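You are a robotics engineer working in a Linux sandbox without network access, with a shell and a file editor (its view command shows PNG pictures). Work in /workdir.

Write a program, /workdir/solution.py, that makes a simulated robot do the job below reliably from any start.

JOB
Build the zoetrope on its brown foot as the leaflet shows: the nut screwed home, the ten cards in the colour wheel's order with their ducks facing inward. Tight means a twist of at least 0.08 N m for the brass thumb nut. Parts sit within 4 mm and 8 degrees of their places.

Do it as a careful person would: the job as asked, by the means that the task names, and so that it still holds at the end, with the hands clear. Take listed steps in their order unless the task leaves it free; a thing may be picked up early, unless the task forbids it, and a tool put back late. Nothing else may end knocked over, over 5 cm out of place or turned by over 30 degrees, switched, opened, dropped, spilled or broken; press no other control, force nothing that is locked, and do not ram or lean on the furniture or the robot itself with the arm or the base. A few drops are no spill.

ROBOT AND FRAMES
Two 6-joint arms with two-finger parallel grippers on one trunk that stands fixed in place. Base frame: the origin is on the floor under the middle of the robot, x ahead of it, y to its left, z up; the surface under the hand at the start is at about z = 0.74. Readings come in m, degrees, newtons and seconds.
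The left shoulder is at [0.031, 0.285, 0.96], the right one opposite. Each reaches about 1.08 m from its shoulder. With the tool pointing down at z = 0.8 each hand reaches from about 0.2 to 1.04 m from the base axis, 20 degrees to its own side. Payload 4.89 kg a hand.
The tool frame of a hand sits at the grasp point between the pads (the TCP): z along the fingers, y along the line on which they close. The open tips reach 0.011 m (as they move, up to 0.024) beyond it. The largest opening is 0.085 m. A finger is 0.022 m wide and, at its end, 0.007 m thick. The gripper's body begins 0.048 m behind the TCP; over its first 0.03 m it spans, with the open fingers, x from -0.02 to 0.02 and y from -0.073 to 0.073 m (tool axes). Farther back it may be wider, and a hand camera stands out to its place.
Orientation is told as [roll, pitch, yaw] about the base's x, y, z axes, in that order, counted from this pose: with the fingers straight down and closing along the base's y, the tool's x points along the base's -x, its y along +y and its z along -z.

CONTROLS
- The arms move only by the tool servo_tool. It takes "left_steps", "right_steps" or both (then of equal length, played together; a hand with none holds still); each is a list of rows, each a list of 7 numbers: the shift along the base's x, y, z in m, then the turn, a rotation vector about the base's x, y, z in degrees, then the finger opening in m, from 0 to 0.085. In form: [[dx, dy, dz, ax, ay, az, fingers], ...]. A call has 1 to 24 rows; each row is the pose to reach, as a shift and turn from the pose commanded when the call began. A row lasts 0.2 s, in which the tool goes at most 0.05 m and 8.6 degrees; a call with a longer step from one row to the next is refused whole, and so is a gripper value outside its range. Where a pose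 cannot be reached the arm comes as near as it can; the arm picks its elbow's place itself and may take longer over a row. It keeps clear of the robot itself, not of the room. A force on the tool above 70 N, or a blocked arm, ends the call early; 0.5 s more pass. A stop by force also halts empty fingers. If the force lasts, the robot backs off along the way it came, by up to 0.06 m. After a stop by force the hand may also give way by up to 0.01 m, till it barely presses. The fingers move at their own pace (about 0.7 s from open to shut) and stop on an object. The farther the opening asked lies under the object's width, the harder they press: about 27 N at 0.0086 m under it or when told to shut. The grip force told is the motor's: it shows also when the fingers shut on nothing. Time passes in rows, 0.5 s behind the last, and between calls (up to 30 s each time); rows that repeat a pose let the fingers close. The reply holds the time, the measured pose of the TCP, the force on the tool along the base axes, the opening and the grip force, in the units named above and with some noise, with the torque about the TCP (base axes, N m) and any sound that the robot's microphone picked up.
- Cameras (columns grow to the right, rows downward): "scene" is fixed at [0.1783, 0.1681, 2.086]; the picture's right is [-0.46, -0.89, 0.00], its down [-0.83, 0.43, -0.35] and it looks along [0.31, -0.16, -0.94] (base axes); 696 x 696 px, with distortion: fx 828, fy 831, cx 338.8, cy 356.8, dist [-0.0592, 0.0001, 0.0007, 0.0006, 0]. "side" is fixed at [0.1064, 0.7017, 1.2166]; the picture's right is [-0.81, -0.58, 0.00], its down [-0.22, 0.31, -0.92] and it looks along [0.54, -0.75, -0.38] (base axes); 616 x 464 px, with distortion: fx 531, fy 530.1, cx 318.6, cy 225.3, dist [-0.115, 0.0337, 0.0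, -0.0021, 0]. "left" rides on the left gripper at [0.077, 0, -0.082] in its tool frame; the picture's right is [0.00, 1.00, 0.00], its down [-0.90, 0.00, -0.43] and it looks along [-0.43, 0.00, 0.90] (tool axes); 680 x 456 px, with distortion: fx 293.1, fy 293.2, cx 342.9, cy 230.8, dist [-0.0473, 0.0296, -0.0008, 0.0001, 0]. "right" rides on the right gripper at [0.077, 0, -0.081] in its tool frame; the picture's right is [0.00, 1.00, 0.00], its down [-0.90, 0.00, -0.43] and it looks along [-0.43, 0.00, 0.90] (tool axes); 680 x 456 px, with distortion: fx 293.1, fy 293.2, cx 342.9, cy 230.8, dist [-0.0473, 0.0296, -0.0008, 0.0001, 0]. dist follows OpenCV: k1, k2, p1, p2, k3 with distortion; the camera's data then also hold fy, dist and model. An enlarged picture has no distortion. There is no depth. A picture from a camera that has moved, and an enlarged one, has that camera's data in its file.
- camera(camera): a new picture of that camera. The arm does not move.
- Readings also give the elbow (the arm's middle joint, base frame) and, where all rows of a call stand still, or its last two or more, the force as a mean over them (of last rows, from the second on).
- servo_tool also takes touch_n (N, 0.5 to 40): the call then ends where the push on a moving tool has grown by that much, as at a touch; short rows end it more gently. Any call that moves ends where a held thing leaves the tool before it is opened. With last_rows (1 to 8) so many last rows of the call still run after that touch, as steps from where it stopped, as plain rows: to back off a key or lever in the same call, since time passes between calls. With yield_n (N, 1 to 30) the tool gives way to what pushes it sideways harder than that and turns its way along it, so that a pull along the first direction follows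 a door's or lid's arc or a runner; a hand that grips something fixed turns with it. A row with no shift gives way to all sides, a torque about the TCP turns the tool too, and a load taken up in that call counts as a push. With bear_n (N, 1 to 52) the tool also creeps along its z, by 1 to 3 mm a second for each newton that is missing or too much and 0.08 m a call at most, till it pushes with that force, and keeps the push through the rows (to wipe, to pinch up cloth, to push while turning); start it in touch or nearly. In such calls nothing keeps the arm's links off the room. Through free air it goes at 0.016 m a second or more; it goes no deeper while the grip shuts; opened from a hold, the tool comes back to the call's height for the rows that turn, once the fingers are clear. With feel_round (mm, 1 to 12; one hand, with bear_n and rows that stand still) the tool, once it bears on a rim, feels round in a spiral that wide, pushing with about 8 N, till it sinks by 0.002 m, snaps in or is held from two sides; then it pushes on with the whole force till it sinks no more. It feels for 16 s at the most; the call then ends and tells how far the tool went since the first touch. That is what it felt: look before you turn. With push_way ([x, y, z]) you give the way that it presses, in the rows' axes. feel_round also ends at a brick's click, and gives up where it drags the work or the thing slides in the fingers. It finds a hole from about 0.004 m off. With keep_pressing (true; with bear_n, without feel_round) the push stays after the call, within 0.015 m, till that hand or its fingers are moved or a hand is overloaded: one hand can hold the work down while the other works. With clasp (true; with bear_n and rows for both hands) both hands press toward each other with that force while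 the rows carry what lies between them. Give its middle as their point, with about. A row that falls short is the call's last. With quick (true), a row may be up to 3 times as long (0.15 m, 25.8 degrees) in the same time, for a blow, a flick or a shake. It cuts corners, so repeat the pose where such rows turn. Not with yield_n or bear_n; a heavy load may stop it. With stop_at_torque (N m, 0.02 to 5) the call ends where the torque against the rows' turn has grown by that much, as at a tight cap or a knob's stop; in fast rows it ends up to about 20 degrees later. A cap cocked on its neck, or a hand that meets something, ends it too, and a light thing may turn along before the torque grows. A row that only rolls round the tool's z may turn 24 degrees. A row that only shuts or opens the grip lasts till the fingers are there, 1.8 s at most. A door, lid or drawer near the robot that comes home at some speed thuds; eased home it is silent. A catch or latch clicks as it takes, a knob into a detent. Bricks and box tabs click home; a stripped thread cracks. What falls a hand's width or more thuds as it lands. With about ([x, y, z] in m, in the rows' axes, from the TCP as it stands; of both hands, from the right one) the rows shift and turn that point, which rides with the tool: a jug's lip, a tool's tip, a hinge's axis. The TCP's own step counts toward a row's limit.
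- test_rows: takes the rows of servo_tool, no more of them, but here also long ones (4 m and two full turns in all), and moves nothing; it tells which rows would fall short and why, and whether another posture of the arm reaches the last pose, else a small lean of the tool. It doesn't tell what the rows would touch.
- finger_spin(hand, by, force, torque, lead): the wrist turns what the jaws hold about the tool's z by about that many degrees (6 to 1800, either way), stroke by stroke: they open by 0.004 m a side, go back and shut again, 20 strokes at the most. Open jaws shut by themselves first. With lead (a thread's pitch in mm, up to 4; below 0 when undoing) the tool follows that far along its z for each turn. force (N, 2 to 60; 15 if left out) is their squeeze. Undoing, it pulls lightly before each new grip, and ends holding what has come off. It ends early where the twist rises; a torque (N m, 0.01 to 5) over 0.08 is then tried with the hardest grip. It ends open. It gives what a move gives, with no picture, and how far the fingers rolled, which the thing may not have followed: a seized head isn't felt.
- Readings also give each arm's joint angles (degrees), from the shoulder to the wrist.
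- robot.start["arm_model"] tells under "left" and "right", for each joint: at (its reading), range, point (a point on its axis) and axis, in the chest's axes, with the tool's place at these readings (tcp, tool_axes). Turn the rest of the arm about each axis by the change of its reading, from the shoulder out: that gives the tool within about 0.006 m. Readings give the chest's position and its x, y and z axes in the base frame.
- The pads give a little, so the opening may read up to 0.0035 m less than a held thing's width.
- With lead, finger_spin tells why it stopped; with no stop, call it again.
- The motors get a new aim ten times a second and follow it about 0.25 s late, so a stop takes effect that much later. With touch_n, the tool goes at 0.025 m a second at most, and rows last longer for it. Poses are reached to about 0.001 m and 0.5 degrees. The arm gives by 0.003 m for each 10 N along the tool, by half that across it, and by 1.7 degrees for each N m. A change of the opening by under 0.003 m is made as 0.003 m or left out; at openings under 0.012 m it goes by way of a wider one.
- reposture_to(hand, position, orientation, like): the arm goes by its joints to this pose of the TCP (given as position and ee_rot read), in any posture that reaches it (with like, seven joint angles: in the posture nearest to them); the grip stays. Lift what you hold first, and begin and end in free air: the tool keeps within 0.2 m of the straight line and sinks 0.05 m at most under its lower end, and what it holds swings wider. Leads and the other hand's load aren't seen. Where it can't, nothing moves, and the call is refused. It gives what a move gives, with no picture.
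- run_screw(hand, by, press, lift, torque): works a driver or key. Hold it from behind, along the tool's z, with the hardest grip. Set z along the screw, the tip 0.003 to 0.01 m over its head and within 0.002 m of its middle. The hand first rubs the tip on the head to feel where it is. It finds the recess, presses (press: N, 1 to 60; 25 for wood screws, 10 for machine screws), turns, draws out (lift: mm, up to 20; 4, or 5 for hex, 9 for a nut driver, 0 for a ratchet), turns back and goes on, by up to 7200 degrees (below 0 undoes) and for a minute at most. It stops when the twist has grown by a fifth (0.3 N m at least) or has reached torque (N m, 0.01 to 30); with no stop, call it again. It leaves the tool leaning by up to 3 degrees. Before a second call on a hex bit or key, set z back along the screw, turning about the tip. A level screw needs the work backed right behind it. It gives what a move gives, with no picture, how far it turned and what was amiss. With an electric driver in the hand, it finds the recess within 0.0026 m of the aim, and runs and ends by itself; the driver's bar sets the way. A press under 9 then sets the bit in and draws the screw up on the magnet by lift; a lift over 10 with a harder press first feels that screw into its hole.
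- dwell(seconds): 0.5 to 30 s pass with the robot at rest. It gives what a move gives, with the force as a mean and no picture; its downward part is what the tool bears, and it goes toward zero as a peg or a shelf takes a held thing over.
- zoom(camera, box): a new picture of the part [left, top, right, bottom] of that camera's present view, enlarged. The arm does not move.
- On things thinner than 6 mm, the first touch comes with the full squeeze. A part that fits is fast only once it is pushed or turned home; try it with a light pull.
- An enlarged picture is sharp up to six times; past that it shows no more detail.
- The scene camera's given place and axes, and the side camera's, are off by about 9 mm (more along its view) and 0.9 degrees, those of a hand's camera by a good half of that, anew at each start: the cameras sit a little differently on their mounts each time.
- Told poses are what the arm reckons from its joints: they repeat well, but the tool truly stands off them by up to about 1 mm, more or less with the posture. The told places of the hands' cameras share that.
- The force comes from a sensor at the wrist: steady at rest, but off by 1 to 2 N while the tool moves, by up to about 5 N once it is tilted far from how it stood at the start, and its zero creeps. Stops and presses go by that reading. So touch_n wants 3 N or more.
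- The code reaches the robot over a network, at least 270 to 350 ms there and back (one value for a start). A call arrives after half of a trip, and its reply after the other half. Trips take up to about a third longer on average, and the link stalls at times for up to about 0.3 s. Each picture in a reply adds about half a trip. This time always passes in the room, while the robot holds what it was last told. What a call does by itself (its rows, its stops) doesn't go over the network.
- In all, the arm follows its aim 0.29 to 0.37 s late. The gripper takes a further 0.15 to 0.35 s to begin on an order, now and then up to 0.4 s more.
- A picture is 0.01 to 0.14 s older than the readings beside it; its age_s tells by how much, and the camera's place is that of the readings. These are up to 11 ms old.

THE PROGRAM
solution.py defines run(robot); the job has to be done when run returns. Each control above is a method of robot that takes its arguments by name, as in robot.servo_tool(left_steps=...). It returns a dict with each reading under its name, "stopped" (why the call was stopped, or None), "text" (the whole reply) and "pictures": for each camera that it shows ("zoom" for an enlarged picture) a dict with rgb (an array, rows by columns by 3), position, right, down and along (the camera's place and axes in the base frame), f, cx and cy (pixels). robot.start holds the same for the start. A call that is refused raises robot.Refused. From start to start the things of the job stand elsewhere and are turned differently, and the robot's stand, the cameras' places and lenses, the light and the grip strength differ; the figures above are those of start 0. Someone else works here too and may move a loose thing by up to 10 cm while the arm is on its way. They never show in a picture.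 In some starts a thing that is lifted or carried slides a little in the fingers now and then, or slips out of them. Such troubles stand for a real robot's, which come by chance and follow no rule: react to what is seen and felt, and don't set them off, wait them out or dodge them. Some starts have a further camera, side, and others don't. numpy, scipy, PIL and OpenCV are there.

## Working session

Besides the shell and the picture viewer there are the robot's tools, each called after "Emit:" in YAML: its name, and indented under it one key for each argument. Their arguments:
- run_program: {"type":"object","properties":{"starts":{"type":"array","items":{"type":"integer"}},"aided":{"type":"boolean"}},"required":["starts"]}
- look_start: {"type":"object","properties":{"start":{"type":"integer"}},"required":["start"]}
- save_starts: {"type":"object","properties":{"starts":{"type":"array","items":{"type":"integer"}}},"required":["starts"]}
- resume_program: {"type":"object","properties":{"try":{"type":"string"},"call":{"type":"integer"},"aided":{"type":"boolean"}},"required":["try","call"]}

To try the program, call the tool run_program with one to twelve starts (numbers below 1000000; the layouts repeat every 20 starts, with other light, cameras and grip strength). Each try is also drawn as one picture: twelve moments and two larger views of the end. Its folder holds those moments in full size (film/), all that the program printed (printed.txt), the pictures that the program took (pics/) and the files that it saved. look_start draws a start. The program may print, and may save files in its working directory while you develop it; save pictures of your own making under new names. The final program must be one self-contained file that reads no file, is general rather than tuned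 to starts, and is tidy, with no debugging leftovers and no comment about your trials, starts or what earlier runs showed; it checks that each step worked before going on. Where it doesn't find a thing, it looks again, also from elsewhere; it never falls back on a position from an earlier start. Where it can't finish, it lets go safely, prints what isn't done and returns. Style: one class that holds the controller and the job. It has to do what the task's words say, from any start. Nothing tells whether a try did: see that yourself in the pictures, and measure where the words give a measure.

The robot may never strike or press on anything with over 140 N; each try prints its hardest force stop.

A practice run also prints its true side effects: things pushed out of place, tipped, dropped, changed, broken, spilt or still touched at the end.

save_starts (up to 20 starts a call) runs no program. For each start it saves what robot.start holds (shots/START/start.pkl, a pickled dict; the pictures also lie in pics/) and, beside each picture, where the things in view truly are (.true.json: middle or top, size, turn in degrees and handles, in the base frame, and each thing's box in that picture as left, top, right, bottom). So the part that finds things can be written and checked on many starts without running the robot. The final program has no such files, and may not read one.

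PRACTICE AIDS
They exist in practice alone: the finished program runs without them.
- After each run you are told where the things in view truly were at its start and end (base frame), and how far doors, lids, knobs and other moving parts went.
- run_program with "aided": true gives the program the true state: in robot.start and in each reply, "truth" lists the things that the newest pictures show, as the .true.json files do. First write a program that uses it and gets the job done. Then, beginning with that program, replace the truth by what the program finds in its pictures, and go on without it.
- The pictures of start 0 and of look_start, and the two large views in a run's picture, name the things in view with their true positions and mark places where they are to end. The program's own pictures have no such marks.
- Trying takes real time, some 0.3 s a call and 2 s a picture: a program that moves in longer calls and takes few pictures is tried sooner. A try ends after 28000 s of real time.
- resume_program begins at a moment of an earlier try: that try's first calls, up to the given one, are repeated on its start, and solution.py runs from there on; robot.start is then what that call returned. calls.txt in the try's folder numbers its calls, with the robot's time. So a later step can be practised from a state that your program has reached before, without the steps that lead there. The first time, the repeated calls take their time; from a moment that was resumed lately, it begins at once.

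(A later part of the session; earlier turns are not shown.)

View /tmp/m6073b.png

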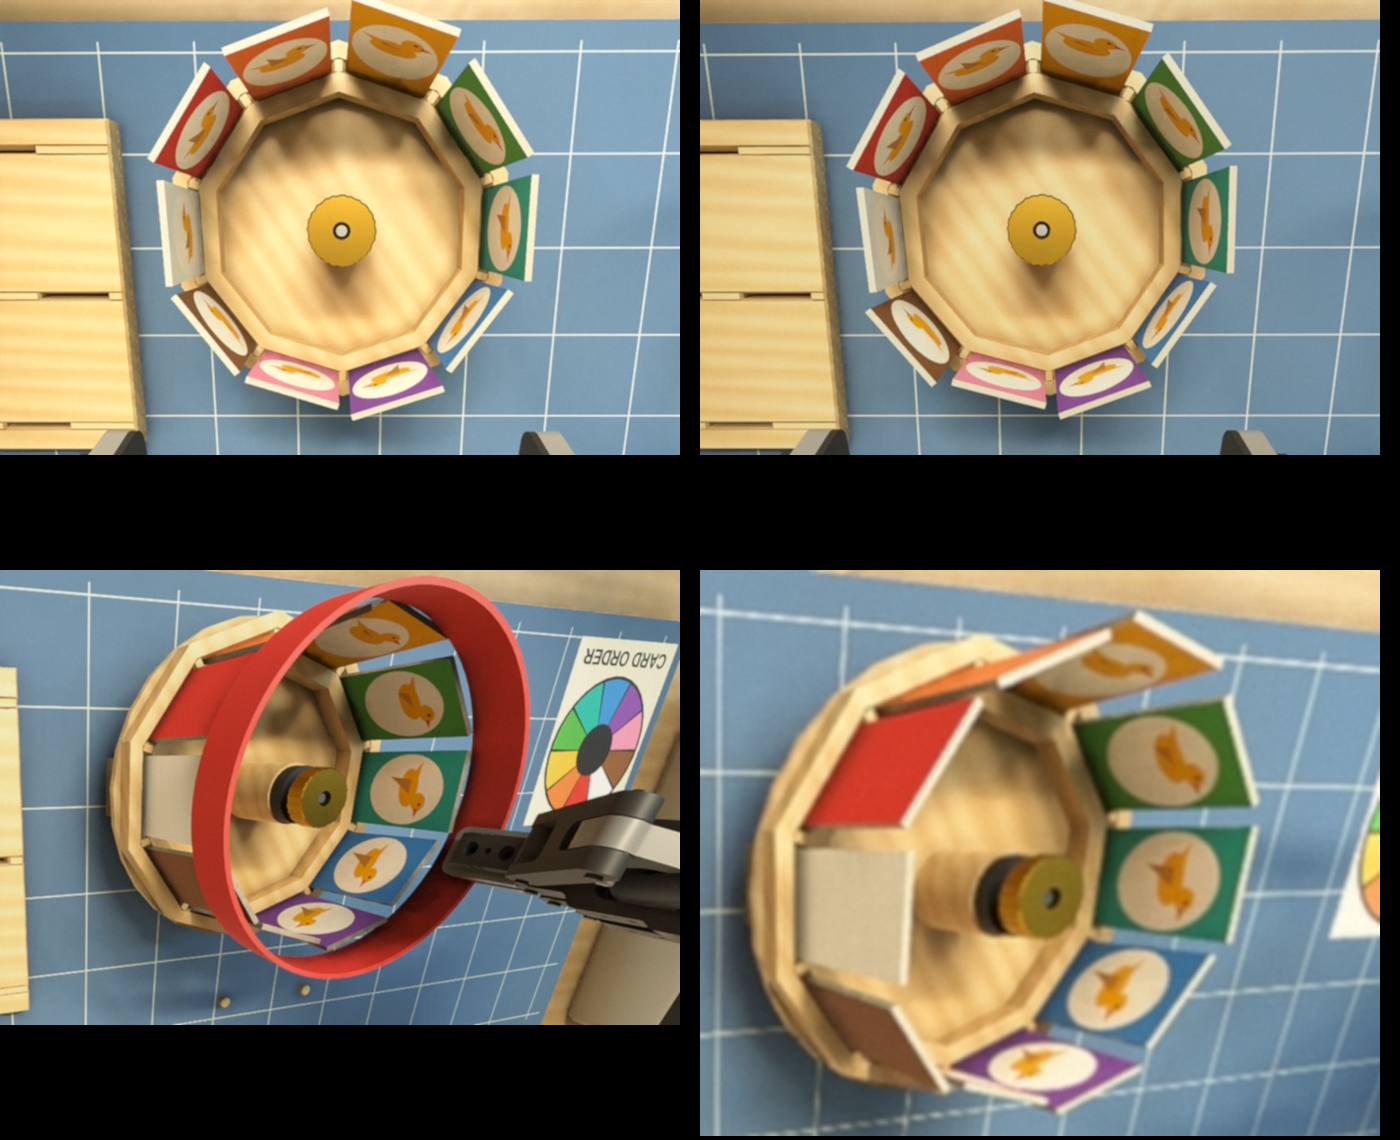

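```bash
cd /workdir/dev; grep -n "def cards_in_drum" -A48 src/*.py | cut -d- -f3- ; grep -n "def close_up" -A22 src/b_robot.py; grep -n "def standing_card" -A8 src/*.py; grep -n "SEATED_LEAN =" src/*.py; ls *.py | head -120; cat ../runs/044_start6073/pics/502_zoom.json
```

```text
src/a_parts.py:273:def cards_in_drum(view, axis):
    """For each slot's bearing, how surely a view down the axis shows a card in it (above 0), and its outward lean.

    A card tells by its edges, and by hiding the outer half of the rim.
    """
    x, y, leans = CARD_WIDTH / 2, CARD_THICKNESS / 2, spread(7, 0.5)
    top = np.vstack([segment((-x, side, CARD_HEIGHT), (x, side, CARD_HEIGHT), 0.003) for side in (-y, y)])
    sides = np.vstack([segment((side, y, 0.02), (side, y, CARD_HEIGHT), 0.004) for side in (-x, x)])
    drums = pose(axis + DRUM * UP) @ raster(0, 0, 0, 0, 0, range(360))
    cards = raster(spread(0.001, 0.001), 0, 0, leans, 0, 0)
    places = (drums[:, None] @ SLOT @ cards @ inverse(PIVOT)).reshape(-1, 4, 4)
    scores = (edge_scores(view, top, places, 0.0007) * edge_scores(view, sides, places, 0.001, FACING)).reshape(360, -1)
    first = np.square(scores.max(1)).reshape(10, 36).sum(0).argmax()
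    rims = (placed(drums, segment((x, -0.015, RIM), (x, 0.015, RIM), 0.001)[:, :3]) for x in (0.0595, 0.072))
    inner, outer = (np.log(sample(view.rgb, project(view, rim), 0.0) + 30) for rim in rims)
    signs = scores.max(1) + 2 * np.minimum(np.linalg.norm(inner - outer, axis=-1).mean(1), 0.2)
    print('   drum scores', signs[first::36].round(2))  #DBG
    return {way: (signs[way] - 0.78, leans[scores[way].argmax() % len(leans)]) for way in range(first, 360, 36)}


def standing_card(axis, way, lean=0.0):
    """The pose of a card in the drum's slot at this bearing, leaning outward by so many degrees."""
    return pose(axis + DRUM * UP, turn(way)) @ SLOT @ pose(rotation=turn(roll=lean)) @ inverse(PIVOT)


def wheel_tones(view):
    """The tones of the wheel's sectors, clockwise, at a standard contrast whatever the glare."""
    radii = np.array([0.026, 0.033, 0.04])[:, None, None]
    sectors = (WHEEL + radii * heading(np.array([-8.0, 0.0, 8.0]) - 36 * k) for k in range(10))
    seen = np.array([tones(np.median(sample(view.rgb, project(view, sector), 0.0), (0, 1))) for sector in sectors])
    seen -= seen.mean(0)
    return np.c_[0.25 * seen[:, 0] / (seen[:, 0].std() + 1e-6), 0.4 * seen[:, 1:] / (seen[:, 1:].std() + 1e-6)]


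def name_colours(samples, kind):
    """Gives each of ten samples its own colour's name; also returns the worst mismatch."""
    known = np.array([values[kind] for values in COLOURS.values()])
    cost = np.linalg.norm(np.array(samples)[:, None] - known, axis=-1)
    rows, columns = linear_sum_assignment(cost ** 2)
    return [list(COLOURS)[k] for k in columns], cost[rows, columns].max()


def fit_band(views, guess, slack):
    return fit_outline(views, band_outline, guess, slack, (0.016, 0.008, 0.004, 0.002, 0.001),
                       edge_finder(redness, 0.12))


def disc_on_axis(view, axis):
    """The level pose on the axis at which the disc's outline fits into the mat's blue."""
313:    def close_up(self, hand, view, point, half):
314-        """An enlarged picture of what lies within half of a point of the view just taken."""
315-        size = np.clip(half * view.f / ((point - view.pose[:3, 3]) @ view.pose[:3, 2]) / 228, 1 / 6, 1)
316-        size = size * np.array([340, 228])
317-        middle = np.clip(project(view, point), size, [680, 456] - size)
318-        return self.snap(hand, np.r_[middle - size, middle + size].astype(int).tolist())
319-
320-    # ------------------------------------------------------------ board and cameras
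321-
322-    def rough_board(self, views):
323-        """The pose of the mat-sized rectangle that holds the most blue."""
324-        step, best = 0.005, (-np.inf, None)
325-        flat = plane_points(np.zeros(3), (0.65, 0.85), step)
326-        for yaw in range(-44, 45, 2):
327-            frame = pose([0.7, 0, 0.74 + BOARD_THICKNESS], turn(yaw))
328-            points = apply(frame, flat)
329-            blue = sum(np.nan_to_num((blueness(sample(view.rgb, project(view, points))) > 0.1) * 1.0)
330-                       for view in views)
331-            score = cv2.blur(blue, tuple(int(2 * half / step) | 1 for half in MAT[::-1]))
332-            if score.max() > best[0]:
333-                best = score.max(), frame @ pose(flat.reshape(-1, 3)[score.argmax()])
334-        return best[1]
335-
src/a_parts.py:293:def standing_card(axis, way, lean=0.0):
src/a_parts.py-294-    """The pose of a card in the drum's slot at this bearing, leaning outward by so many degrees."""
src/a_parts.py-295-    return pose(axis + DRUM * UP, turn(way)) @ SLOT @ pose(rotation=turn(roll=lean)) @ inverse(PIVOT)
src/a_parts.py-296-
src/a_parts.py-297-
src/a_parts.py-298-def wheel_tones(view):
src/a_parts.py-299-    """The tones of the wheel's sectors, clockwise, at a standard contrast whatever the glare."""
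src/a_parts.py-300-    radii = np.array([0.026, 0.033, 0.04])[:, None, None]
src/a_parts.py-301-    sectors = (WHEEL + radii * heading(np.array([-8.0, 0.0, 8.0]) - 36 * k) for k in range(10))
src/a_head.py:48:SEATED_LEAN = -2.3
bands.py
base.py
base2.py
calls.py
cardset.py
data.py
dump.py
dump2.py
ed.py
fal.py
final.py
final_027.py
final_032.py
final_038.py
final_043.py
grab.py
harness.py
lean.py
mont.py
nut.py
probe040.py
sheet.py
slides.py
sol.py
sol012.py
sol015.py
sol016.py
sol017.py
sol021.py
sol028.py
sol028b.py
sol030.py
sol031.py
sol033.py
sol034.py
sol035.py
sol036.py
sol037.py
sol041.py
sol042.py
t1.py
t10.py
t11.py
t12.py
t13.py
t14.py
t15.py
t16.py
t17.py
t18.py
t19.py
t2.py
t20.py
t21.py
t22.py
t23.py
t24.py
t25.py
t26.py
t27.py
t28.py
t29.py
t3.py
t30.py
t31.py
t32.py
t33.py
t34.py
t35.py
t36.py
t37.py
t38.py
t39.py
t4.py
t40.py
t41.py
t42.py
t43.py
t44.py
t45.py
t46.py
t47.py
t48.py
t49.py
t5.py
t50.py
t51.py
t52.py
t53.py
t54.py
t55.py
t56.py
t57.py
t58.py
t59.py
t6.py
t60.py
t61.py
t62.py
t63.py
t64.py
t65.py
t66.py
t67.py
t68.py
t69.py
t7.py
t70.py
t71.py
t72.py
t73.py
t74.py
t75.py
t76.py
t77.py
t78.py
t8.py
t9.py
tr.py
vis.py
{"position": [0.6156, -0.0158, 1.0552], "right": [0.0029, 1.0, -0.0007], "down": [0.9716, -0.0026, 0.2368], "along": [0.2368, -0.0014, -0.9716], "f": 539.3, "cx": 337.0, "cy": 361.0, "age_s": 0.023}
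```

```bash
cd /workdir/dev; cat probe040.py; cat wrap041.py; sed -n 1,135p src/c_job.py
```

```text
def run(robot):
    s = robot.start
    print(s["text"])
    robot.zoom(camera="right", box=[170, 200, 510, 428])
    robot.zoom(camera="scene", box=[400, 330, 560, 490])
    for opening in (0.0305, 0.029, 0.027):
        r = robot.servo_tool(right_steps=[[0, 0, 0, 0, 0, 0, opening]] * 3)
        print(opening, r["right_position"], r["right_grip_width"], r["right_finger_force"], r["right_wrist_force"])
import sys, traceback, pickle, copy
sys.path.insert(0,'/workdir/dev')
from sol041 import *
from harness import Rec, Dropper
np.set_printoptions(precision=4,suppress=True,linewidth=200,legacy='1.25')
NAMES=dict(bead='bearing bead',disc='drum disc',washer='thick washer',nut='brass thumb nut',band='drum band')
class Z(Zoetrope):
    drops=dict()
    def C(self):
        C=np.array(self.robot.truth['zoetrope foot']['centre'])-self.axis; C[2]=.756; return C
    def true(self,name):
        t=self.robot.truth.get(NAMES[name]); return t and ((np.array(t['centre'])-self.C())*1000).round().tolist()+[t['tilt']]
    def take(self,hand,name,*a):
        self.arm=name; return super().take(hand,name,*a)
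    def take_card(self,colour):
        ok=super().take_card(colour)
        if ok and colour in self.cards: self.cards.remove(colour); self.dropper.hand='right'; self.dropper.left=int(self.rng.integers(6,12)); print("ARM",colour,self.dropper.left)
        return ok
    def grip(self,hand,name,*a):
        ok=super().grip(hand,name,*a); arm,self.arm=getattr(self,'arm',None),None
        if ok and arm and self.drops.get(name):
            self.drops={**self.drops,name:self.drops[name]-1}; self.dropper.hand=hand; self.dropper.left=int(self.rng.integers(5,19)); print('ARM',name,self.dropper.left)
        return ok
    def set_fingers(self,hand,opening):
        self.dropper.left=None; super().set_fingers(hand,opening)
    def measure(self,hand,name,near):
        p=super().measure(hand,name,near); print('   TRUE',name,self.true(name)); return p
    def search_part(self,name,*a):
        p=super().search_part(name,*a); print('   TRUE',name,self.true(name)); return p
    def band_on_drum(self):
        p=super().band_on_drum(); print('   TRUE band',self.true('band'),'axis',(self.axis*1e3).round(1)); return p
    def mount_part(self,name):
        h=super().mount_part(name); print('MOUNTED',name,self.true(name)); return h
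def run(robot):
    keep=sys.stdout; sys.stdout=open('dbg.txt','w',buffering=1); msg='ok'
    d=Dropper(robot); r=Rec(d); z=Z(r); z.dropper=d; z.rng=np.random.default_rng(int(abs(r.start['left_position'][0])*1e6+abs(r.start['right_position'][1])*1e4))
    z.cards=[str(c) for c in z.rng.permutation(list(COLOURS))[:4]]
    try: z.run()
    except Exception as e: traceback.print_exc(file=sys.stdout); msg=repr(e)
    r.save(); sys.stdout=keep; print(msg, z.done[-1:])

    # ------------------------------------------------------------ finding things

    def sweep(self):
        """Fresh views of the whole board and the table round it."""
        self.survey = []
        for hand in HANDS:
            self.opening[hand] = WIDE
            for x, y in ((0.09, 0.22), (0.06, 0.04), (-0.1, 0.08), (-0.1, 0.3)):
                self.travel(hand, self.within_reach(hand, tool_pose([x, y * SIDE[hand], 0.23])))
                self.survey.append(self.look(hand))
        self.take_stock()

    def take_stock(self):
        """Notes where the loose parts seem to lie, so as to keep clear of them."""
        self.likely = {name: candidates(self.survey, name, "disc" in self.done)
                       for name in (*PARTS, "band") if name not in self.done}
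        self.loose = {name: pose(points[0]) for name, points in self.likely.items() if points}

    def fit_part(self, hand, view, name, point):
        if name == "band":
            return fit_band([view], pose(point), [0.01, 0.01, 0.008, 8, 8, 1e-3])
        if name == "disc":
            near = self.close_up(hand, view, point, 0.1)
            return best_of([fit_disc(near, pose(point + up * UP), [0.015, 0.015, 0.008, 8, 8, 20])
                            for up in (0, 0.013)])
        near, shifts = self.close_up(hand, view, point, 0.03), spread(0.004, 0.001)
        guesses = [pose(point), pose(point + PARTS[name].height * UP, turn(roll=180))][:1 + (name == "nut")]
        return best_of([fit_ring(near, name, guess, [0.003, 0.003, 0.0002, 0.1, 0.1, 1e-3],
                                 raster(shifts, shifts, 0, 0, 0, 0)) for guess in guesses])

    def measure(self, hand, name, near):
        """The pose of a part that the hand's camera sees lying upright at a place or in its neighbourhood, or None."""
        view = self.look(hand)
        fits = [self.fit_part(hand, view, name, near)]
        if fits[0][2] < 0.7:
            fits += [self.fit_part(hand, view, name, point)
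                     for point in candidates([view], name, "disc" in self.done, near, (0.2, 0.2))[:2]]
        place, _, share = best_of(fits)
        self.say(hand, 'measure', name, (place[:3, 3] * 1000).round(1), 'tilt %.1f share %.2f' % (tilt_of(place), share), np.round([f[2] for f in fits], 2))  #DBG
        return place if share > (0.62 if name in RINGS else 0.42) and tilt_of(place) < 20 else None

    def circle_round(self, point, half, phase, height=0.25):
        """Close-ups of a place from five sides."""
        hand, views = "left" if point[1] > 0.1 else "right", []
        self.opening[hand] = WIDE
        middle = np.clip(-self.posture(hand, tool_pose(point))[1], -15, 15) + phase
        yaws = middle + np.array([-130, -65, 0, 65, 130])
        for yaw in yaws if tool_angles(self.tool(hand))[0] < middle else yaws[::-1]:
            camera = np.minimum(point * [1, 1, 0] - 0.17 * heading(yaw) + height * UP, [0.2, 1, 1])
            self.travel(hand, self.within_reach(hand, self.viewpoint(hand, camera, yaw)), height - 0.09, settle=2)
            views.append(self.close_up(hand, self.look(hand), point, half))
        return views

    def search_part(self, name, near, phase=12):
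        """The pose of a part that lies anyhow near a place, by views from all sides; or None."""
        close, height, likely = (0.05, 0.25, []) if name in RINGS else (0.11, 0.28, [])
        for half, turned in ((0.14, phase), (close, -phase)):
            place, _, share = search_round(self.circle_round(near, half, turned, height), name, near, likely)
            likely = [place]
            near = apply(place, shape_of(name).mean(0))
            self.say("right", 'search', name, (near * 1000).round(1), 'tilt %.1f share %.2f' % (tilt_of(place), share))  #DBG
        if name not in ("disc", "nut") and tilt_of(place) > 90:
            place = upside_down(name, place)
        return place if share > (0.24 if name == "band" else 0.38) else None

    def find(self, name):
        """A part's pose, and whether it shows from above. Looks where it was last, then surveys the board afresh."""
        points = [self.last_place * [1, 1, self.last_place[2] < 0.02]]
        for count, phase in ((0, 12), (3, -20), (8, 0)):
            if count:
                self.sweep()
                points = [*self.likely[name][:count], self.last_place]
            for point in points:
                hand = "left" if point[1] > 0 else "right"
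                self.opening[hand] = WIDE
                over = tool_pose([point[0] + 0.02, point[1], 0.16 if name in RINGS else 0.18])
                self.travel(hand, self.within_reach(hand, over))
                place = self.measure(hand, name, point)
                if place is not None:
                    return place, True
            for point in points:
                place = self.search_part(name, point, phase)
                if place is not None:
                    return place, False
        raise RuntimeError(f"the {name} was not found")

    def look_down_axis(self, hand, height, pitch=0.0):
        """A view from straight over the spindle."""
        def strain(tool):
            return (abs(tool_angles(tool)[0] - now) + 1e4 * max(0, 0.02 - self.spare_reach(hand, tool))
                    + 1e3 * (self.twist(hand, tool) > 160))

        now = tool_angles(self.tool(hand))[0]
        self.opening[hand] = WIDE
        self.travel(hand, min((self.viewpoint(hand, self.axis + height * UP, yaw, 0, pitch)
                               for yaw in range(-150, 151, 15)), key=strain), settle=2)
        return self.look(hand)

    def view_spindle(self, hand):
        """Measures where the spindle stands; returns the view down it, a close-up, and whether its tip shows."""
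        view = self.look_down_axis(hand, 0.235)
        near = self.close_up(hand, view, self.axis + TIP * UP, 0.022)
        rim, shifts = circle(TIP_RADIUS, 0, 36), spread(0.003, 0.0002)
        start = best_guess(near, rim, pose(self.axis + TIP * UP) @ raster(shifts, shifts, 0, 0, 0, 0), 0.0003)
        tip, _, share = fit_outline([near], rim, start, [0.001, 0.001, 1e-5, 0.01, 0.01, 0.01], (0.0004, 0.0003),
                                    edge_finder(least=0.02))
        self.say(hand, 'spindle', (tip[:3, 3] * 1000).round(2), 'share %.2f' % share)  #DBG
        if share > 0.35:
            self.axis = tip[:3, 3] * [1, 1, 0]
        return view, near, share > 0.35

    def find_spindle(self):
        """Makes sure that the foot stands between its cleats, by the other hand's camera if need be."""
        if not any(self.view_spindle(hand)[2] for hand in ("right", "left", "right")):
            raise RuntimeError("the foot's spindle was not found")

    def watch_from(self, hand):
        """A view down on the drum from a hand's own side."""
        self.opening[hand] = WIDE
        camera = self.axis + [-0.02, 0.2 * SIDE[hand], 0.33]
        self.travel(hand, self.within_reach(hand, self.viewpoint(hand, camera, 0, -20 * SIDE[hand], 0)),
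                    settle=3, apart=0.15)
        return self.look(hand)

    # ------------------------------------------------------------ picking things up

    def other_cards(self):
        """The poses of the middles of the cards that stand in the rack and in the drum."""
        drum = [standing_card(self.axis, way) for way in self.standing]
        return [place @ CARD_MIDDLE for place in (*self.rack.values(), *drum)]

    def obstacles(self, skip=None):
        """Points on everything that stands on or beside the board."""
        def wall(points, top, bottom=-0.017):
```

```bash
cd /workdir/dev; sed -n 275,420p src/b_robot.py; cat lean.py; sed -n 1,75p src/a_head.py; grep -n "def edge_scores" -A25 src/*.py | cut -d- -f3-
```

```text
    def viewpoint(self, hand, camera, yaw=0.0, roll=0.0, pitch=0.0):
        """The tool pose that puts the hand's camera at this place."""
        tool = tool_pose((0, 0, 0), yaw, roll, pitch)
        return shifted(tool, camera - apply(tool, self.mount[hand][:3, 3]))

    # ------------------------------------------------------------ looking

    def snap(self, hand, part=None):
        """A balanced picture from a hand's camera, or a part of its view, with its pose in the board's frame."""
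        view = make_view(self.robot.zoom(camera=hand, box=part or [0, 0, 680, 456])["pictures"]["zoom"])
        view.tool = inverse(self.board[hand]) @ view.told @ inverse(self.told_mount[hand])
        view.pose = view.tool @ self.mount[hand]
        view.hidden = np.zeros(view.rgb.shape[:2], np.float32)
        for box in finger_boxes(self.state[hand + "_grip_width"]):
            corners = np.clip(project(view, apply(view.tool, box_corners(box))), -9999, 9999)
            cv2.fillConvexPoly(view.hidden, cv2.convexHull(corners.astype(np.int32)), 1.0)
        gains = None if part else balance(view)
        if gains is not None:
            self.gains[hand] = gains.astype(np.float32)
        view.rgb *= self.gains[hand]
        return view

    def register(self, hand, view, reaches=(0.004, 0.002, 0.001)):
        """Corrects a view's pose, and with it the board's place for this arm, by the mat's grid."""
        slack = reaches[0] * np.array([1, 1, 1, 100, 100, 100])
        change, agree, _ = fit_outline([view], self.grid, np.eye(4), slack, reaches, find_lines)
        if agree < 100:
            return False
        view.pose, view.tool = inverse(change) @ view.pose, inverse(change) @ view.tool
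        self.board[hand] = self.board[hand] @ change
        return True

    def look(self, hand):
        view = self.snap(hand)
        self.register(hand, view)
        return view

    def close_up(self, hand, view, point, half):
        """An enlarged picture of what lies within half of a point of the view just taken."""
        size = np.clip(half * view.f / ((point - view.pose[:3, 3]) @ view.pose[:3, 2]) / 228, 1 / 6, 1)
        size = size * np.array([340, 228])
        middle = np.clip(project(view, point), size, [680, 456] - size)
        return self.snap(hand, np.r_[middle - size, middle + size].astype(int).tolist())

    # ------------------------------------------------------------ board and cameras

    def rough_board(self, views):
        """The pose of the mat-sized rectangle that holds the most blue."""
        step, best = 0.005, (-np.inf, None)
        flat = plane_points(np.zeros(3), (0.65, 0.85), step)
        for yaw in range(-44, 45, 2):
            frame = pose([0.7, 0, 0.74 + BOARD_THICKNESS], turn(yaw))
            points = apply(frame, flat)
            blue = sum(np.nan_to_num((blueness(sample(view.rgb, project(view, points))) > 0.1) * 1.0)
                       for view in views)
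            score = cv2.blur(blue, tuple(int(2 * half / step) | 1 for half in MAT[::-1]))
            if score.max() > best[0]:
                best = score.max(), frame @ pose(flat.reshape(-1, 3)[score.argmax()])
        return best[1]

    def lock_on_grid(self, hand, view):
        """Finds the grid from a rough guess, and the right cell of it by the mat's rim."""
        fits = [fit_outline([view], self.grid, pose([x, y, 0]), [0.02, 0.02, 0.01, 1, 1, 3],
                            (0.02, 0.012, 0.006, 0.002), find_lines)
                for x in (0, -0.017, 0.017) for y in (0, -0.017, 0.017)]
        change, agree, _ = max(fits, key=lambda fit: fit[1])
        if agree < 150:
            return False
        flat = plane_points(np.zeros(3), MAT + 0.1, 0.005)
        pixels = project(view, apply(change, flat))
        blue = (blueness(sample(view.rgb, pixels, 0.0)) > 0.1) - 0.1
        blue *= in_sight(view, pixels)
        cells = [CELL * (i, j) for i in (0, -1, 1) for j in (0, -1, 1, -2, 2)]
        cell = max(cells, key=lambda shift: blue[(np.abs(flat[..., :2] - shift) < MAT).all(-1)].sum())
        change = change @ pose([*cell, 0])
        view.pose, view.tool = inverse(change) @ view.pose, inverse(change) @ view.tool
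        self.board[hand] = self.board[hand] @ change
        return self.register(hand, view)

    def calibrate(self, hand):
        """Finds the board, and how the camera truly sits on the hand, from views with the wrist turned."""
        side = SIDE[hand]
        for x, y in ((-0.02, 0.2), (-0.08, 0.15), (0.02, 0.25)):
            self.move(hand, self.within_reach(hand, tool_pose([x, y * side, 0.27])))
            views = [self.snap(hand)]
            if self.lock_on_grid(hand, views[0]):
                break
        else:
            raise RuntimeError("the mat's grid was not found")
        self.survey.append(views[0])
        views = []
        middle = self.within_reach(hand, tool_pose([-0.03, 0.09 * side, 0.2]))[:3, 3]
        for angles in ((0, 0, 0), (0, 22, 0), (0, -22, 0), (100 * side, 0, 0), (-100 * side, 0, 0)):
            self.move(hand, tool_pose(middle, *angles), settle=2)
            view = self.snap(hand)
            if self.register(hand, view, (0.018, 0.01, 0.004, 0.002, 0.001)):
                views.append(view)
                if len(views) > 2:
                    self.solve_mount(hand, views)
        if len(views) < 4:
            raise RuntimeError(f"the {hand} camera could not be calibrated")
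        self.survey += views

    def solve_mount(self, hand, views):
        tools = [view.told @ inverse(self.told_mount[hand]) for view in views]
        board = self.board[hand]

        def misses(change):
            mount, frame = self.told_mount[hand] @ motion(change[:6]), board @ motion(change[6:])
            errors = [six_of(inverse(frame @ view.pose) @ tool @ mount) for tool, view in zip(tools, views)]
            return np.r_[(np.array(errors) / np.repeat([0.0003, 0.001], 3)).ravel(), change[:6] / 0.01]

        fit = least_squares(misses, np.zeros(12), x_scale=0.001, loss="soft_l1")
        self.mount[hand] = self.told_mount[hand] @ motion(fit.x[:6])
        self.board[hand] = board @ motion(fit.x[6:])

    def set_up(self):
        pictures = self.robot.start["pictures"]
        board = self.rough_board([make_view(pictures[name]) for name in ("left", "right", "scene")])
        self.board = {hand: board for hand in HANDS}
        self.park("right")
        for hand in HANDS:
            self.calibrate(hand)
            self.park(hand)

    def say(self, hand, *text):  #DBG
        t = self.tool(hand); l = self.state  #DBG
        print('[%d %.0fs]' % (getattr(self.robot, 'k', 0), l['time_s']), hand[0], *text, '| tcp', (t[:3, 3] * 1000).round(1), tool_angles(t).round(1), 'F', l[hand + '_wrist_force'], 'w', l[hand + '_grip_width'])  #DBG
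import sys; sys.path.insert(0,'/workdir/dev')
from harness import *
for d in sys.argv[1:]:
    L=read_log(d+'/log.pkl'); hist={}
    for k,(n,kw,r) in enumerate(L):
        T=r.get('truth') or []; C=[t for t in T if 'picture card' in t['name']]; D=[t for t in T if t['name']=='brass thumb nut']; B=[t for t in T if t['name']=='drum band']
        if len(C)!=10 or not D or n!='servo_tool' or (B and B[0]['centre'][2]>.8): continue
        for i,t in enumerate(C):
            rad=np.linalg.norm(np.array(t['centre'][:2])-D[0]['centre'][:2])*1000
            if rad<75 and abs(t['centre'][2]-.836)<.003:
                s=t['tilt']*(1 if rad>66 else -1); w=r['right_grip_width']
                h=hist.setdefault(i,[])
                if (h or w>.005) and (not h or h[-1][1]!=s): h.append((k,s))
    print(d[-3:],' | '.join(','.join(str(s) for k,s in h) for i,h in sorted(hist.items())))
"""Builds the zoetrope: bead, disc, washer, nut, ten cards and band, in the leaflet's order.

All places are in the board's frame: origin at the middle of the mat's top, x toward the
leaflet, y toward the colour wheel. The mat's printed grid gives each hand camera's pose in
that frame, and every part is measured where it lies and again in the hand.
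"""
from functools import partial
from itertools import product, takewhile
from types import SimpleNamespace

import cv2
import numpy as np
from scipy.ndimage import uniform_filter
from scipy.optimize import least_squares, linear_sum_assignment
from scipy.spatial import cKDTree
from scipy.spatial.transform import Rotation

HANDS = ("left", "right")
SIDE = {"left": 1.0, "right": -1.0}
DOWN = np.diag([-1.0, 1.0, -1.0])
UP = np.array([0.0, 0.0, 1.0])
FACING = np.array([0.0, 1.0, 0.0])  # where a card's duck looks, in the card's own frame
WIDE = 0.085
STEEPEST = 133.0  # the tool's axis is never nearer to upward than this

# The kit, in metres. The foot's cleats, the card rack, the pegs and the colour wheel are parts of the board.
BOARD_THICKNESS = 0.016
MAT = np.array([0.164, 0.399])
CELL = np.array([0.049697, 0.049875])
MAT_COLOUR = np.array([121.0, 156.0, 196.0])  # every picture is balanced so that the mat has this colour
FOOT_PLACE, FOOT_RADIUS, FOOT_TOP = np.array([-0.06, 0.0, 0.0]), 0.055, 0.026
SHOULDER, THREAD_START, TIP, TIP_RADIUS = 0.088, 0.095, 0.101, 0.0021
NUT_BOSS, NUT_TORQUE, STROKE = 0.0075, 0.12, 276.0
PARTS = {  # heights: of its wall's edges, of the fingertips on it, and of its underside when mounted
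    "bead": SimpleNamespace(radius=0.011, height=0.014, hole=0.0043, wall=(0.0, 0.014), pinch=0.005, seat=0.026),
    "disc": SimpleNamespace(radius=0.014, height=0.040, hole=0.0043, wall=(0.005, 0.04), pinch=0.017, seat=0.040),
    "washer": SimpleNamespace(radius=0.013, height=0.008, hole=0.0043, wall=(0.0, 0.008), pinch=0.002, seat=0.080),
    "nut": SimpleNamespace(radius=0.0128, height=0.014, hole=0.0033, wall=(0.0046, 0.0134), pinch=0.004, seat=0.089),
}
RINGS = ("bead", "washer", "nut")
CARD_HOLDS = ("card", "width", "length")  # by its faces, or edge to edge
DISC_RADIUS, RIM, SLOT_RADIUS, SLOT_FLOOR = 0.079, 0.015, 0.066, 0.005
BAND_OUTER, BAND_INNER, BAND_HEIGHT, BAND_PINCH = 0.0746, 0.0721, 0.024, 0.009
CARD_WIDTH, CARD_THICKNESS, CARD_HEIGHT, CARD_PINCH = 0.036, 0.0024, 0.072, 0.026
DRUM = PARTS["disc"].seat
BAND_SEAT, CARD_TOPS = DRUM + RIM, DRUM + SLOT_FLOOR + CARD_HEIGHT
STATION = -90.0  # the bearing from the spindle at which the cards are put in
SEATED_LEAN = -2.3
RACK_CORNERS, RACK_TOP, RACK_FLOOR = np.array([[-0.116, -0.351], [0.064, -0.118]]), 0.016, 0.004
RACK_ROWS = {-0.1: (-0.175, -0.235, -0.295), -0.025: (-0.145, -0.205, -0.265, -0.325), 0.05: (-0.175, -0.235, -0.295)}
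PEGS = ((0.08, 0.035), (0.08, 0.105))
WHEEL = np.array([-0.0785, 0.3385, 0.0])
COLOURS = {  # redness and blueness on a card; brightness, redness and blueness on the wheel, against its mean
    "red": ((1.00, -0.12), (-0.48, 0.76, 0.04)), "orange": ((0.59, -0.73), (-0.02, 0.32, -0.31)),
    "yellow": ((0.24, -0.95), (0.24, 0.05, -0.52)), "green": ((-0.56, -0.68), (0.19, -0.50, -0.42)),
    "teal": ((-0.95, -0.08), (0.20, -0.83, 0.07)), "blue": ((-0.61, 0.38), (0.05, -0.51, 0.37)),
    "purple": ((0.35, 0.60), (-0.30, 0.28, 0.59)), "pink": ((0.41, 0.19), (0.07, 0.22, 0.24)),
    "brown": ((0.37, -0.43), (-0.25, 0.23, -0.17)), "white": ((0.00, 0.00), (0.32, -0.03, 0.12)),
}


# ---------------------------------------------------------------- geometry

def pose(position=(0, 0, 0), rotation=np.eye(3)):
    matrix = np.eye(4)
    matrix[:3, :3] = rotation
    matrix[:3, 3] = position
    return matrix


def turn(yaw=0.0, roll=0.0, pitch=0.0):
    return Rotation.from_euler("xyz", [roll, pitch, yaw], degrees=True).as_matrix()


def tool_pose(position, yaw=0.0, roll=0.0, pitch=0.0):
src/a_parts.py:203:def edge_scores(view, outline, guesses, width, normal=UP, plain=False):
    """For each guess, how much of its outline, which lies across this normal, runs along a change of colour.

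    With plain, only those points count that have one and the same colour on their inner side.
    """
    scale = view.f / ((guesses[len(guesses) // 2, :3, 3] - view.pose[:3, 3]) @ view.pose[:3, 2])
    level = cv2.GaussianBlur(np.log(view.rgb + 30), (0, 0), max(0.7, 0.4 * width * scale))
    outward = width * np.cross(outline[:, 3:], normal)
    scores = []
    for batch in np.array_split(guesses, len(guesses) // 2000 + 1):
        pixels = [project(view, placed(batch, outline[:, :3] + side)) for side in (-outward, outward)]
        inside, outside = (sample(level, side) for side in pixels)
        score = np.tanh(np.linalg.norm(inside - outside, axis=-1) / 0.25) * in_sight(view, pixels[0])
        if plain:
            score *= np.exp(-np.square((inside - np.median(inside, 1, keepdims=True)) / 0.25).sum(-1))
        scores.append(np.nan_to_num(score).mean(1))
    return np.concatenate(scores)


def best_guess(view, outline, guesses, *how):
    return guesses[edge_scores(view, outline, guesses, *how).argmax()]


def fit_ring(view, name, guess, slack, motions):
    outline = ring_outline(name)
    start = best_guess(view, outline(view, guess)[::2], guess @ motions, 0.0007)
```

```bash
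cd /workdir/dev; cat harness.py; cat wrap043r.py; ls -d ../runs/*/ | wc -l; ls ../runs/*/log.pkl | wc -l; du -sh ../runs; df -h /workdir | tail -1; nproc
```

```text
import pickle, time, os, glob, json, numpy as np, cv2
def read_log(path):
    out=[]
    with open(path,'rb') as f:
        while True:
            try: e=pickle.load(f)
            except EOFError: return out
            if isinstance(e,list): return e
            out.append(e)
class Rec:
    """records replies; optionally replays the first n of an earlier log, then goes live"""
    def __init__(s,robot=None,replay=None,n=None,out='log.pkl'):
        s.r=robot; s.f=open(out,'wb') if robot is not None else None; s.k=0; s.t0=time.time()
        s.old=read_log(replay) if replay else None
        s.n=n if n is not None else (len(s.old)-1 if s.old else 0)
        s.start=s.unpack(s.old[0][2]) if s.old else robot.start
        s.put(s.old[0] if s.old else ('start',{},s.pack(s.start))); s.truth={}; s.note(s.start)
        s.Refused=robot.Refused if robot is not None else type('Refused',(Exception,),{})
    def put(s,e):
        if s.f: pickle.dump(e,s.f); s.f.flush()
    def note(s,r):
        s.now=r.get('truth') or []
        for t in s.now: s.truth[t['name']]=t
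        if s.f and s.k>s.n and any(w in r.get('text','') for w in('sound','heard','thud','crack','click')): print('SOUND',s.k,r['text'][-160:].replace('\n','|'))
    def pack(s,r):
        r=dict(r); r['pictures']={k:{**P,'rgb':cv2.imencode('.png',np.ascontiguousarray(P['rgb']),[cv2.IMWRITE_PNG_COMPRESSION,1])[1]} for k,P in (r.get('pictures') or {}).items()}; return r
    @staticmethod
    def unpack(r):
        r=dict(r); r['pictures']={k:{**P,'rgb':cv2.imdecode(P['rgb'],1)} for k,P in r['pictures'].items()}; return r
    def __getattr__(s,name):
        if name.startswith('__'): raise AttributeError(name)
        def f(**k):
            s.k+=1
            if s.old and s.k<=s.n:
                e=s.old[s.k]
                if e[0]!=name: raise EOFError(f'replay diverged at {s.k}: {e[0]} recorded, {name} asked')
                s.put(e); r=s.unpack(e[2])
            elif s.r is None: raise EOFError('end of log')
            else:
                r=getattr(s.r,name)(**k); s.put((name,k,s.pack(r)))
            s.note(r); return r
        return f
    def save(s):
        s.f.close(); print('real %.0f calls %d'%(time.time()-s.t0,s.k))
class Dropper:
    """lets go of the held thing after so many further rows, as a slip would"""
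    def __init__(s,robot): s.r=robot; s.start=robot.start; s.Refused=robot.Refused; s.left=None; s.w={}
    def __getattr__(s,name): return getattr(s.r,name)
    def servo_tool(s,**k):
        h='left' if 'left_steps' in k else 'right'; rows=k[h+'_steps']
        if s.left is not None and s.hand==h and rows[0][6]<s.w[h]:
            if s.left<len(rows):
                n=s.left; s.left=None; rows=rows+[rows[-1]]*3; grip=rows[0][6]
                rows=rows[:n]+[r[:6]+[max(.013,s.w[h]+.008)] for r in rows[n:n+3]]
                s.r.servo_tool(**{h+'_steps':rows[:24]}); r=dict(s.r.servo_tool(**{h+'_steps':[[0]*6+[grip]]*5})); r['stopped']='INJECTED drop'; s.w[h]=r[h+'_grip_width']; return r
            s.left-=len(rows)
        r=s.r.servo_tool(**k); s.w[h]=r[h+'_grip_width']; return r
import sys, traceback, pickle, copy
sys.path.insert(0,'/workdir/dev')
from sol042 import *
from harness import Rec, Dropper
np.set_printoptions(precision=4,suppress=True,linewidth=200,legacy='1.25')
NAMES=dict(bead='bearing bead',disc='drum disc',washer='thick washer',nut='brass thumb nut',band='drum band')
class Z(Zoetrope):
    drops=dict()
    def C(self):
        C=np.array(self.robot.truth['zoetrope foot']['centre'])-self.axis; C[2]=.756; return C
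    def true(self,name):
        t=self.robot.truth.get(NAMES[name]); return t and ((np.array(t['centre'])-self.C())*1000).round().tolist()+[t['tilt']]
    def take(self,hand,name,*a):
        self.arm=name; return super().take(hand,name,*a)
    def take_card(self,colour):
        ok=super().take_card(colour)
        if ok and colour in self.cards: self.dropper.hand='right'; self.dropper.left=self.cards.pop(colour); print("ARM",colour,self.dropper.left)
        return ok
    def carry_round(self,hand):
        if self.again: self.again-=1; self.dropper.hand=hand; self.dropper.left=12; print('ARM round')
        super().carry_round(hand); self.say(hand,'ROUND',self.loaded(hand))
    def grip(self,hand,name,*a):
        ok=super().grip(hand,name,*a); arm,self.arm=getattr(self,'arm',None),None
        if ok and arm and self.drops.get(name):
            self.drops={**self.drops,name:self.drops[name]-1}; self.dropper.hand=hand; self.dropper.left=int(self.rng.integers(5,19)); print('ARM',name,self.dropper.left)
        return ok
    def set_fingers(self,hand,opening):
        self.dropper.left=None; super().set_fingers(hand,opening)
    def measure(self,hand,name,near):
        p=super().measure(hand,name,near); print('   TRUE',name,self.true(name)); return p
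    def search_part(self,name,*a):
        p=super().search_part(name,*a); print('   TRUE',name,self.true(name)); return p
    def band_on_drum(self):
        p=super().band_on_drum(); print('   TRUE band',self.true('band'),'axis',(self.axis*1e3).round(1)); return p
    def mount_part(self,name):
        h=super().mount_part(name); print('MOUNTED',name,self.true(name)); return h
def run(robot):
    keep=sys.stdout; sys.stdout=open('dbg.txt','w',buffering=1); msg='ok'
    d=Dropper(robot); r=Rec(d,'/workdir/runs/041_start5315/log.pkl',306); z=Z(r); z.dropper=d; z.cards={}; z.again=0
    try: z.run()
    except Exception as e: traceback.print_exc(file=sys.stdout); msg=repr(e)
    r.save(); sys.stdout=keep; print(msg, z.done[-1:])
176
136
27G	../runs
/dev/vda        252G   30G   52G  37% /
2
```

```bash
cd /workdir/dev; grep -n "def make_view" -A22 src/*.py | cut -d- -f3-; grep -n "^SLOT\|^PIVOT\|^CARD_MIDDLE" src/*.py; grep -n "def card_colour" -A22 src/*.py | cut -d- -f3-; grep -n "def in_sight" -A10 src/*.py | cut -d- -f3-; grep -n "def __init__" -A22 src/b_robot.py; ls ../runs/044_start6073/pics | head -8; cat cardset.py | head -40
```

```text
src/a_head.py:151:def make_view(picture):
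    """A picture with its camera's pose as the robot tells it."""
    u, _, v = np.linalg.svd(np.array([picture["right"], picture["down"], picture["along"]]).T)
    told = pose(picture["position"], u @ v)
    return SimpleNamespace(rgb=np.array(picture["rgb"], np.float32), told=told, pose=told, f=picture["f"],
                           centre=np.array([picture["cx"], picture["cy"]]) - 0.5, hidden=None)


def project(view, points):
    local = (np.asarray(points) - view.pose[:3, 3]) @ view.pose[:3, :3]
    return local[..., :2] / np.maximum(local[..., 2:], 1e-4) * view.f + view.centre


def sample(image, pixels, outside=np.nan):
    flat = np.clip(pixels, -9, 9999).astype(np.float32).reshape(-1, pixels.shape[-2], 2)
    values = cv2.remap(image, flat, None, cv2.INTER_LINEAR, borderValue=[outside] * 4)
    return values.reshape(pixels.shape[:-1] + image.shape[2:])


def in_sight(view, pixels):
    """Whether these pixels lie in the picture and clear of the camera's own gripper."""
    hidden = view.hidden if view.hidden is not None else np.zeros(view.rgb.shape[:2], np.float32)
    return sample(hidden, pixels, 1.0) < 0.01
src/a_parts.py:5:PIVOT = pose([0, 0, 0.004])  # a card leans about this point of it
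src/a_parts.py:6:SLOT = pose([SLOT_RADIUS, 0, SLOT_FLOOR], turn(90)) @ PIVOT
src/a_search.py:5:CARD_MIDDLE = pose([0, 0, CARD_HEIGHT / 2])
src/a_parts.py:258:def card_colour(view, place, heights):
    """Redness and blueness of a card's face at these heights on it, or None if they are not in sight."""
    points = [[x, CARD_THICKNESS / 2, z] for x in np.linspace(-0.014, 0.014, 9) for z in heights]
    pixels = project(view, apply(place, points))[None]
    colours = sample(view.rgb, pixels)[in_sight(view, pixels)]
    return np.array(tones(np.median(colours, 0))[1:]) if len(colours) > 5 else None


def colour_miss(tone, colour, palest):
    """How far redness and blueness lie from a card's colour, which the light may have paled or deepened."""
    known = np.array(COLOURS[colour][0])
    share = np.clip(tone @ known / (known @ known + 1e-6), palest, 2.5)
    return np.linalg.norm(tone - share[..., None] * known, axis=-1)


def cards_in_drum(view, axis):
    """For each slot's bearing, how surely a view down the axis shows a card in it (above 0), and its outward lean.

    A card tells by its edges, and by hiding the outer half of the rim.
    """
    x, y, leans = CARD_WIDTH / 2, CARD_THICKNESS / 2, spread(7, 0.5)
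    top = np.vstack([segment((-x, side, CARD_HEIGHT), (x, side, CARD_HEIGHT), 0.003) for side in (-y, y)])
    sides = np.vstack([segment((side, y, 0.02), (side, y, CARD_HEIGHT), 0.004) for side in (-x, x)])
src/a_head.py:170:def in_sight(view, pixels):
    """Whether these pixels lie in the picture and clear of the camera's own gripper."""
    hidden = view.hidden if view.hidden is not None else np.zeros(view.rgb.shape[:2], np.float32)
    return sample(hidden, pixels, 1.0) < 0.01


def plane_points(middle, half, step):
    """A level raster of points round a middle."""
    xs, ys = (np.arange(-round(h / step), round(h / step) + 1) * step for h in half)
    return np.stack([*np.meshgrid(xs, ys, indexing="ij"), np.zeros((len(xs), len(ys)))], -1) + middle

145:    def __init__(self, robot):
146-        self.robot = robot
147-        self.state = robot.start
148-        self.grid = grid_outline()
149-        self.opening = {hand: WIDE for hand in HANDS}
150-        self.told_mount = {hand: inverse(self.told_tool(hand)) @ make_view(robot.start["pictures"][hand]).told
151-                           for hand in HANDS}
152-        self.mount = dict(self.told_mount)
153-        self.gains = {hand: np.ones(3, np.float32) for hand in HANDS}
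154-        self.board = {}
155-        self.held = {hand: None for hand in HANDS}
156-        self.load = {}
157-        self.survey = []
158-        self.axis = FOOT_PLACE.copy()
159-        self.likely = {}
160-        self.loose = {}
161-        self.order = []
162-        self.rack = {}
163-        self.slots = {}
164-        self.standing = {}
165-        self.last_seen = {}
166-        self.last_place = np.zeros(3)
167-        self.failed = []
000_left.json
000_left.png
000_right.json
000_right.png
000_scene.json
000_scene.png
000_side.json
000_side.png
from data import *
import copy
def un(V):
    V=[copy.copy(v) for v in V]
    for v in V: v.rgb=v.rgb.astype(np.float32); v.hidden=v.hidden.astype(np.float32)
    return V
SL=[pose([x, y, RACK_FLOOR], turn(90)) @ CARD_MIDDLE for x, ys in RACK_ROWS.items() for y in ys]
def all_cases():
    import t43
    out=[]
    for e in t43.F:
        out.append(SimpleNamespace(s=e[-1][-3:],colour=e[0],near=np.array(e[1]),V=e[2],t=e[3],taken=t43.A(e).other_cards()))
    for f in sorted(glob.glob('/workdir/runs/03*/cards.pkl')):
        for colour,middle,V,t,T,likely,taken,res in pickle.load(open(f,'rb')):
            if t and np.linalg.norm((t['p']-middle)[:2])<.17: out.append(SimpleNamespace(s=f.split('/')[-2][-4:],colour=colour,near=middle,V=V,t=t,taken=taken))
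    return out
```

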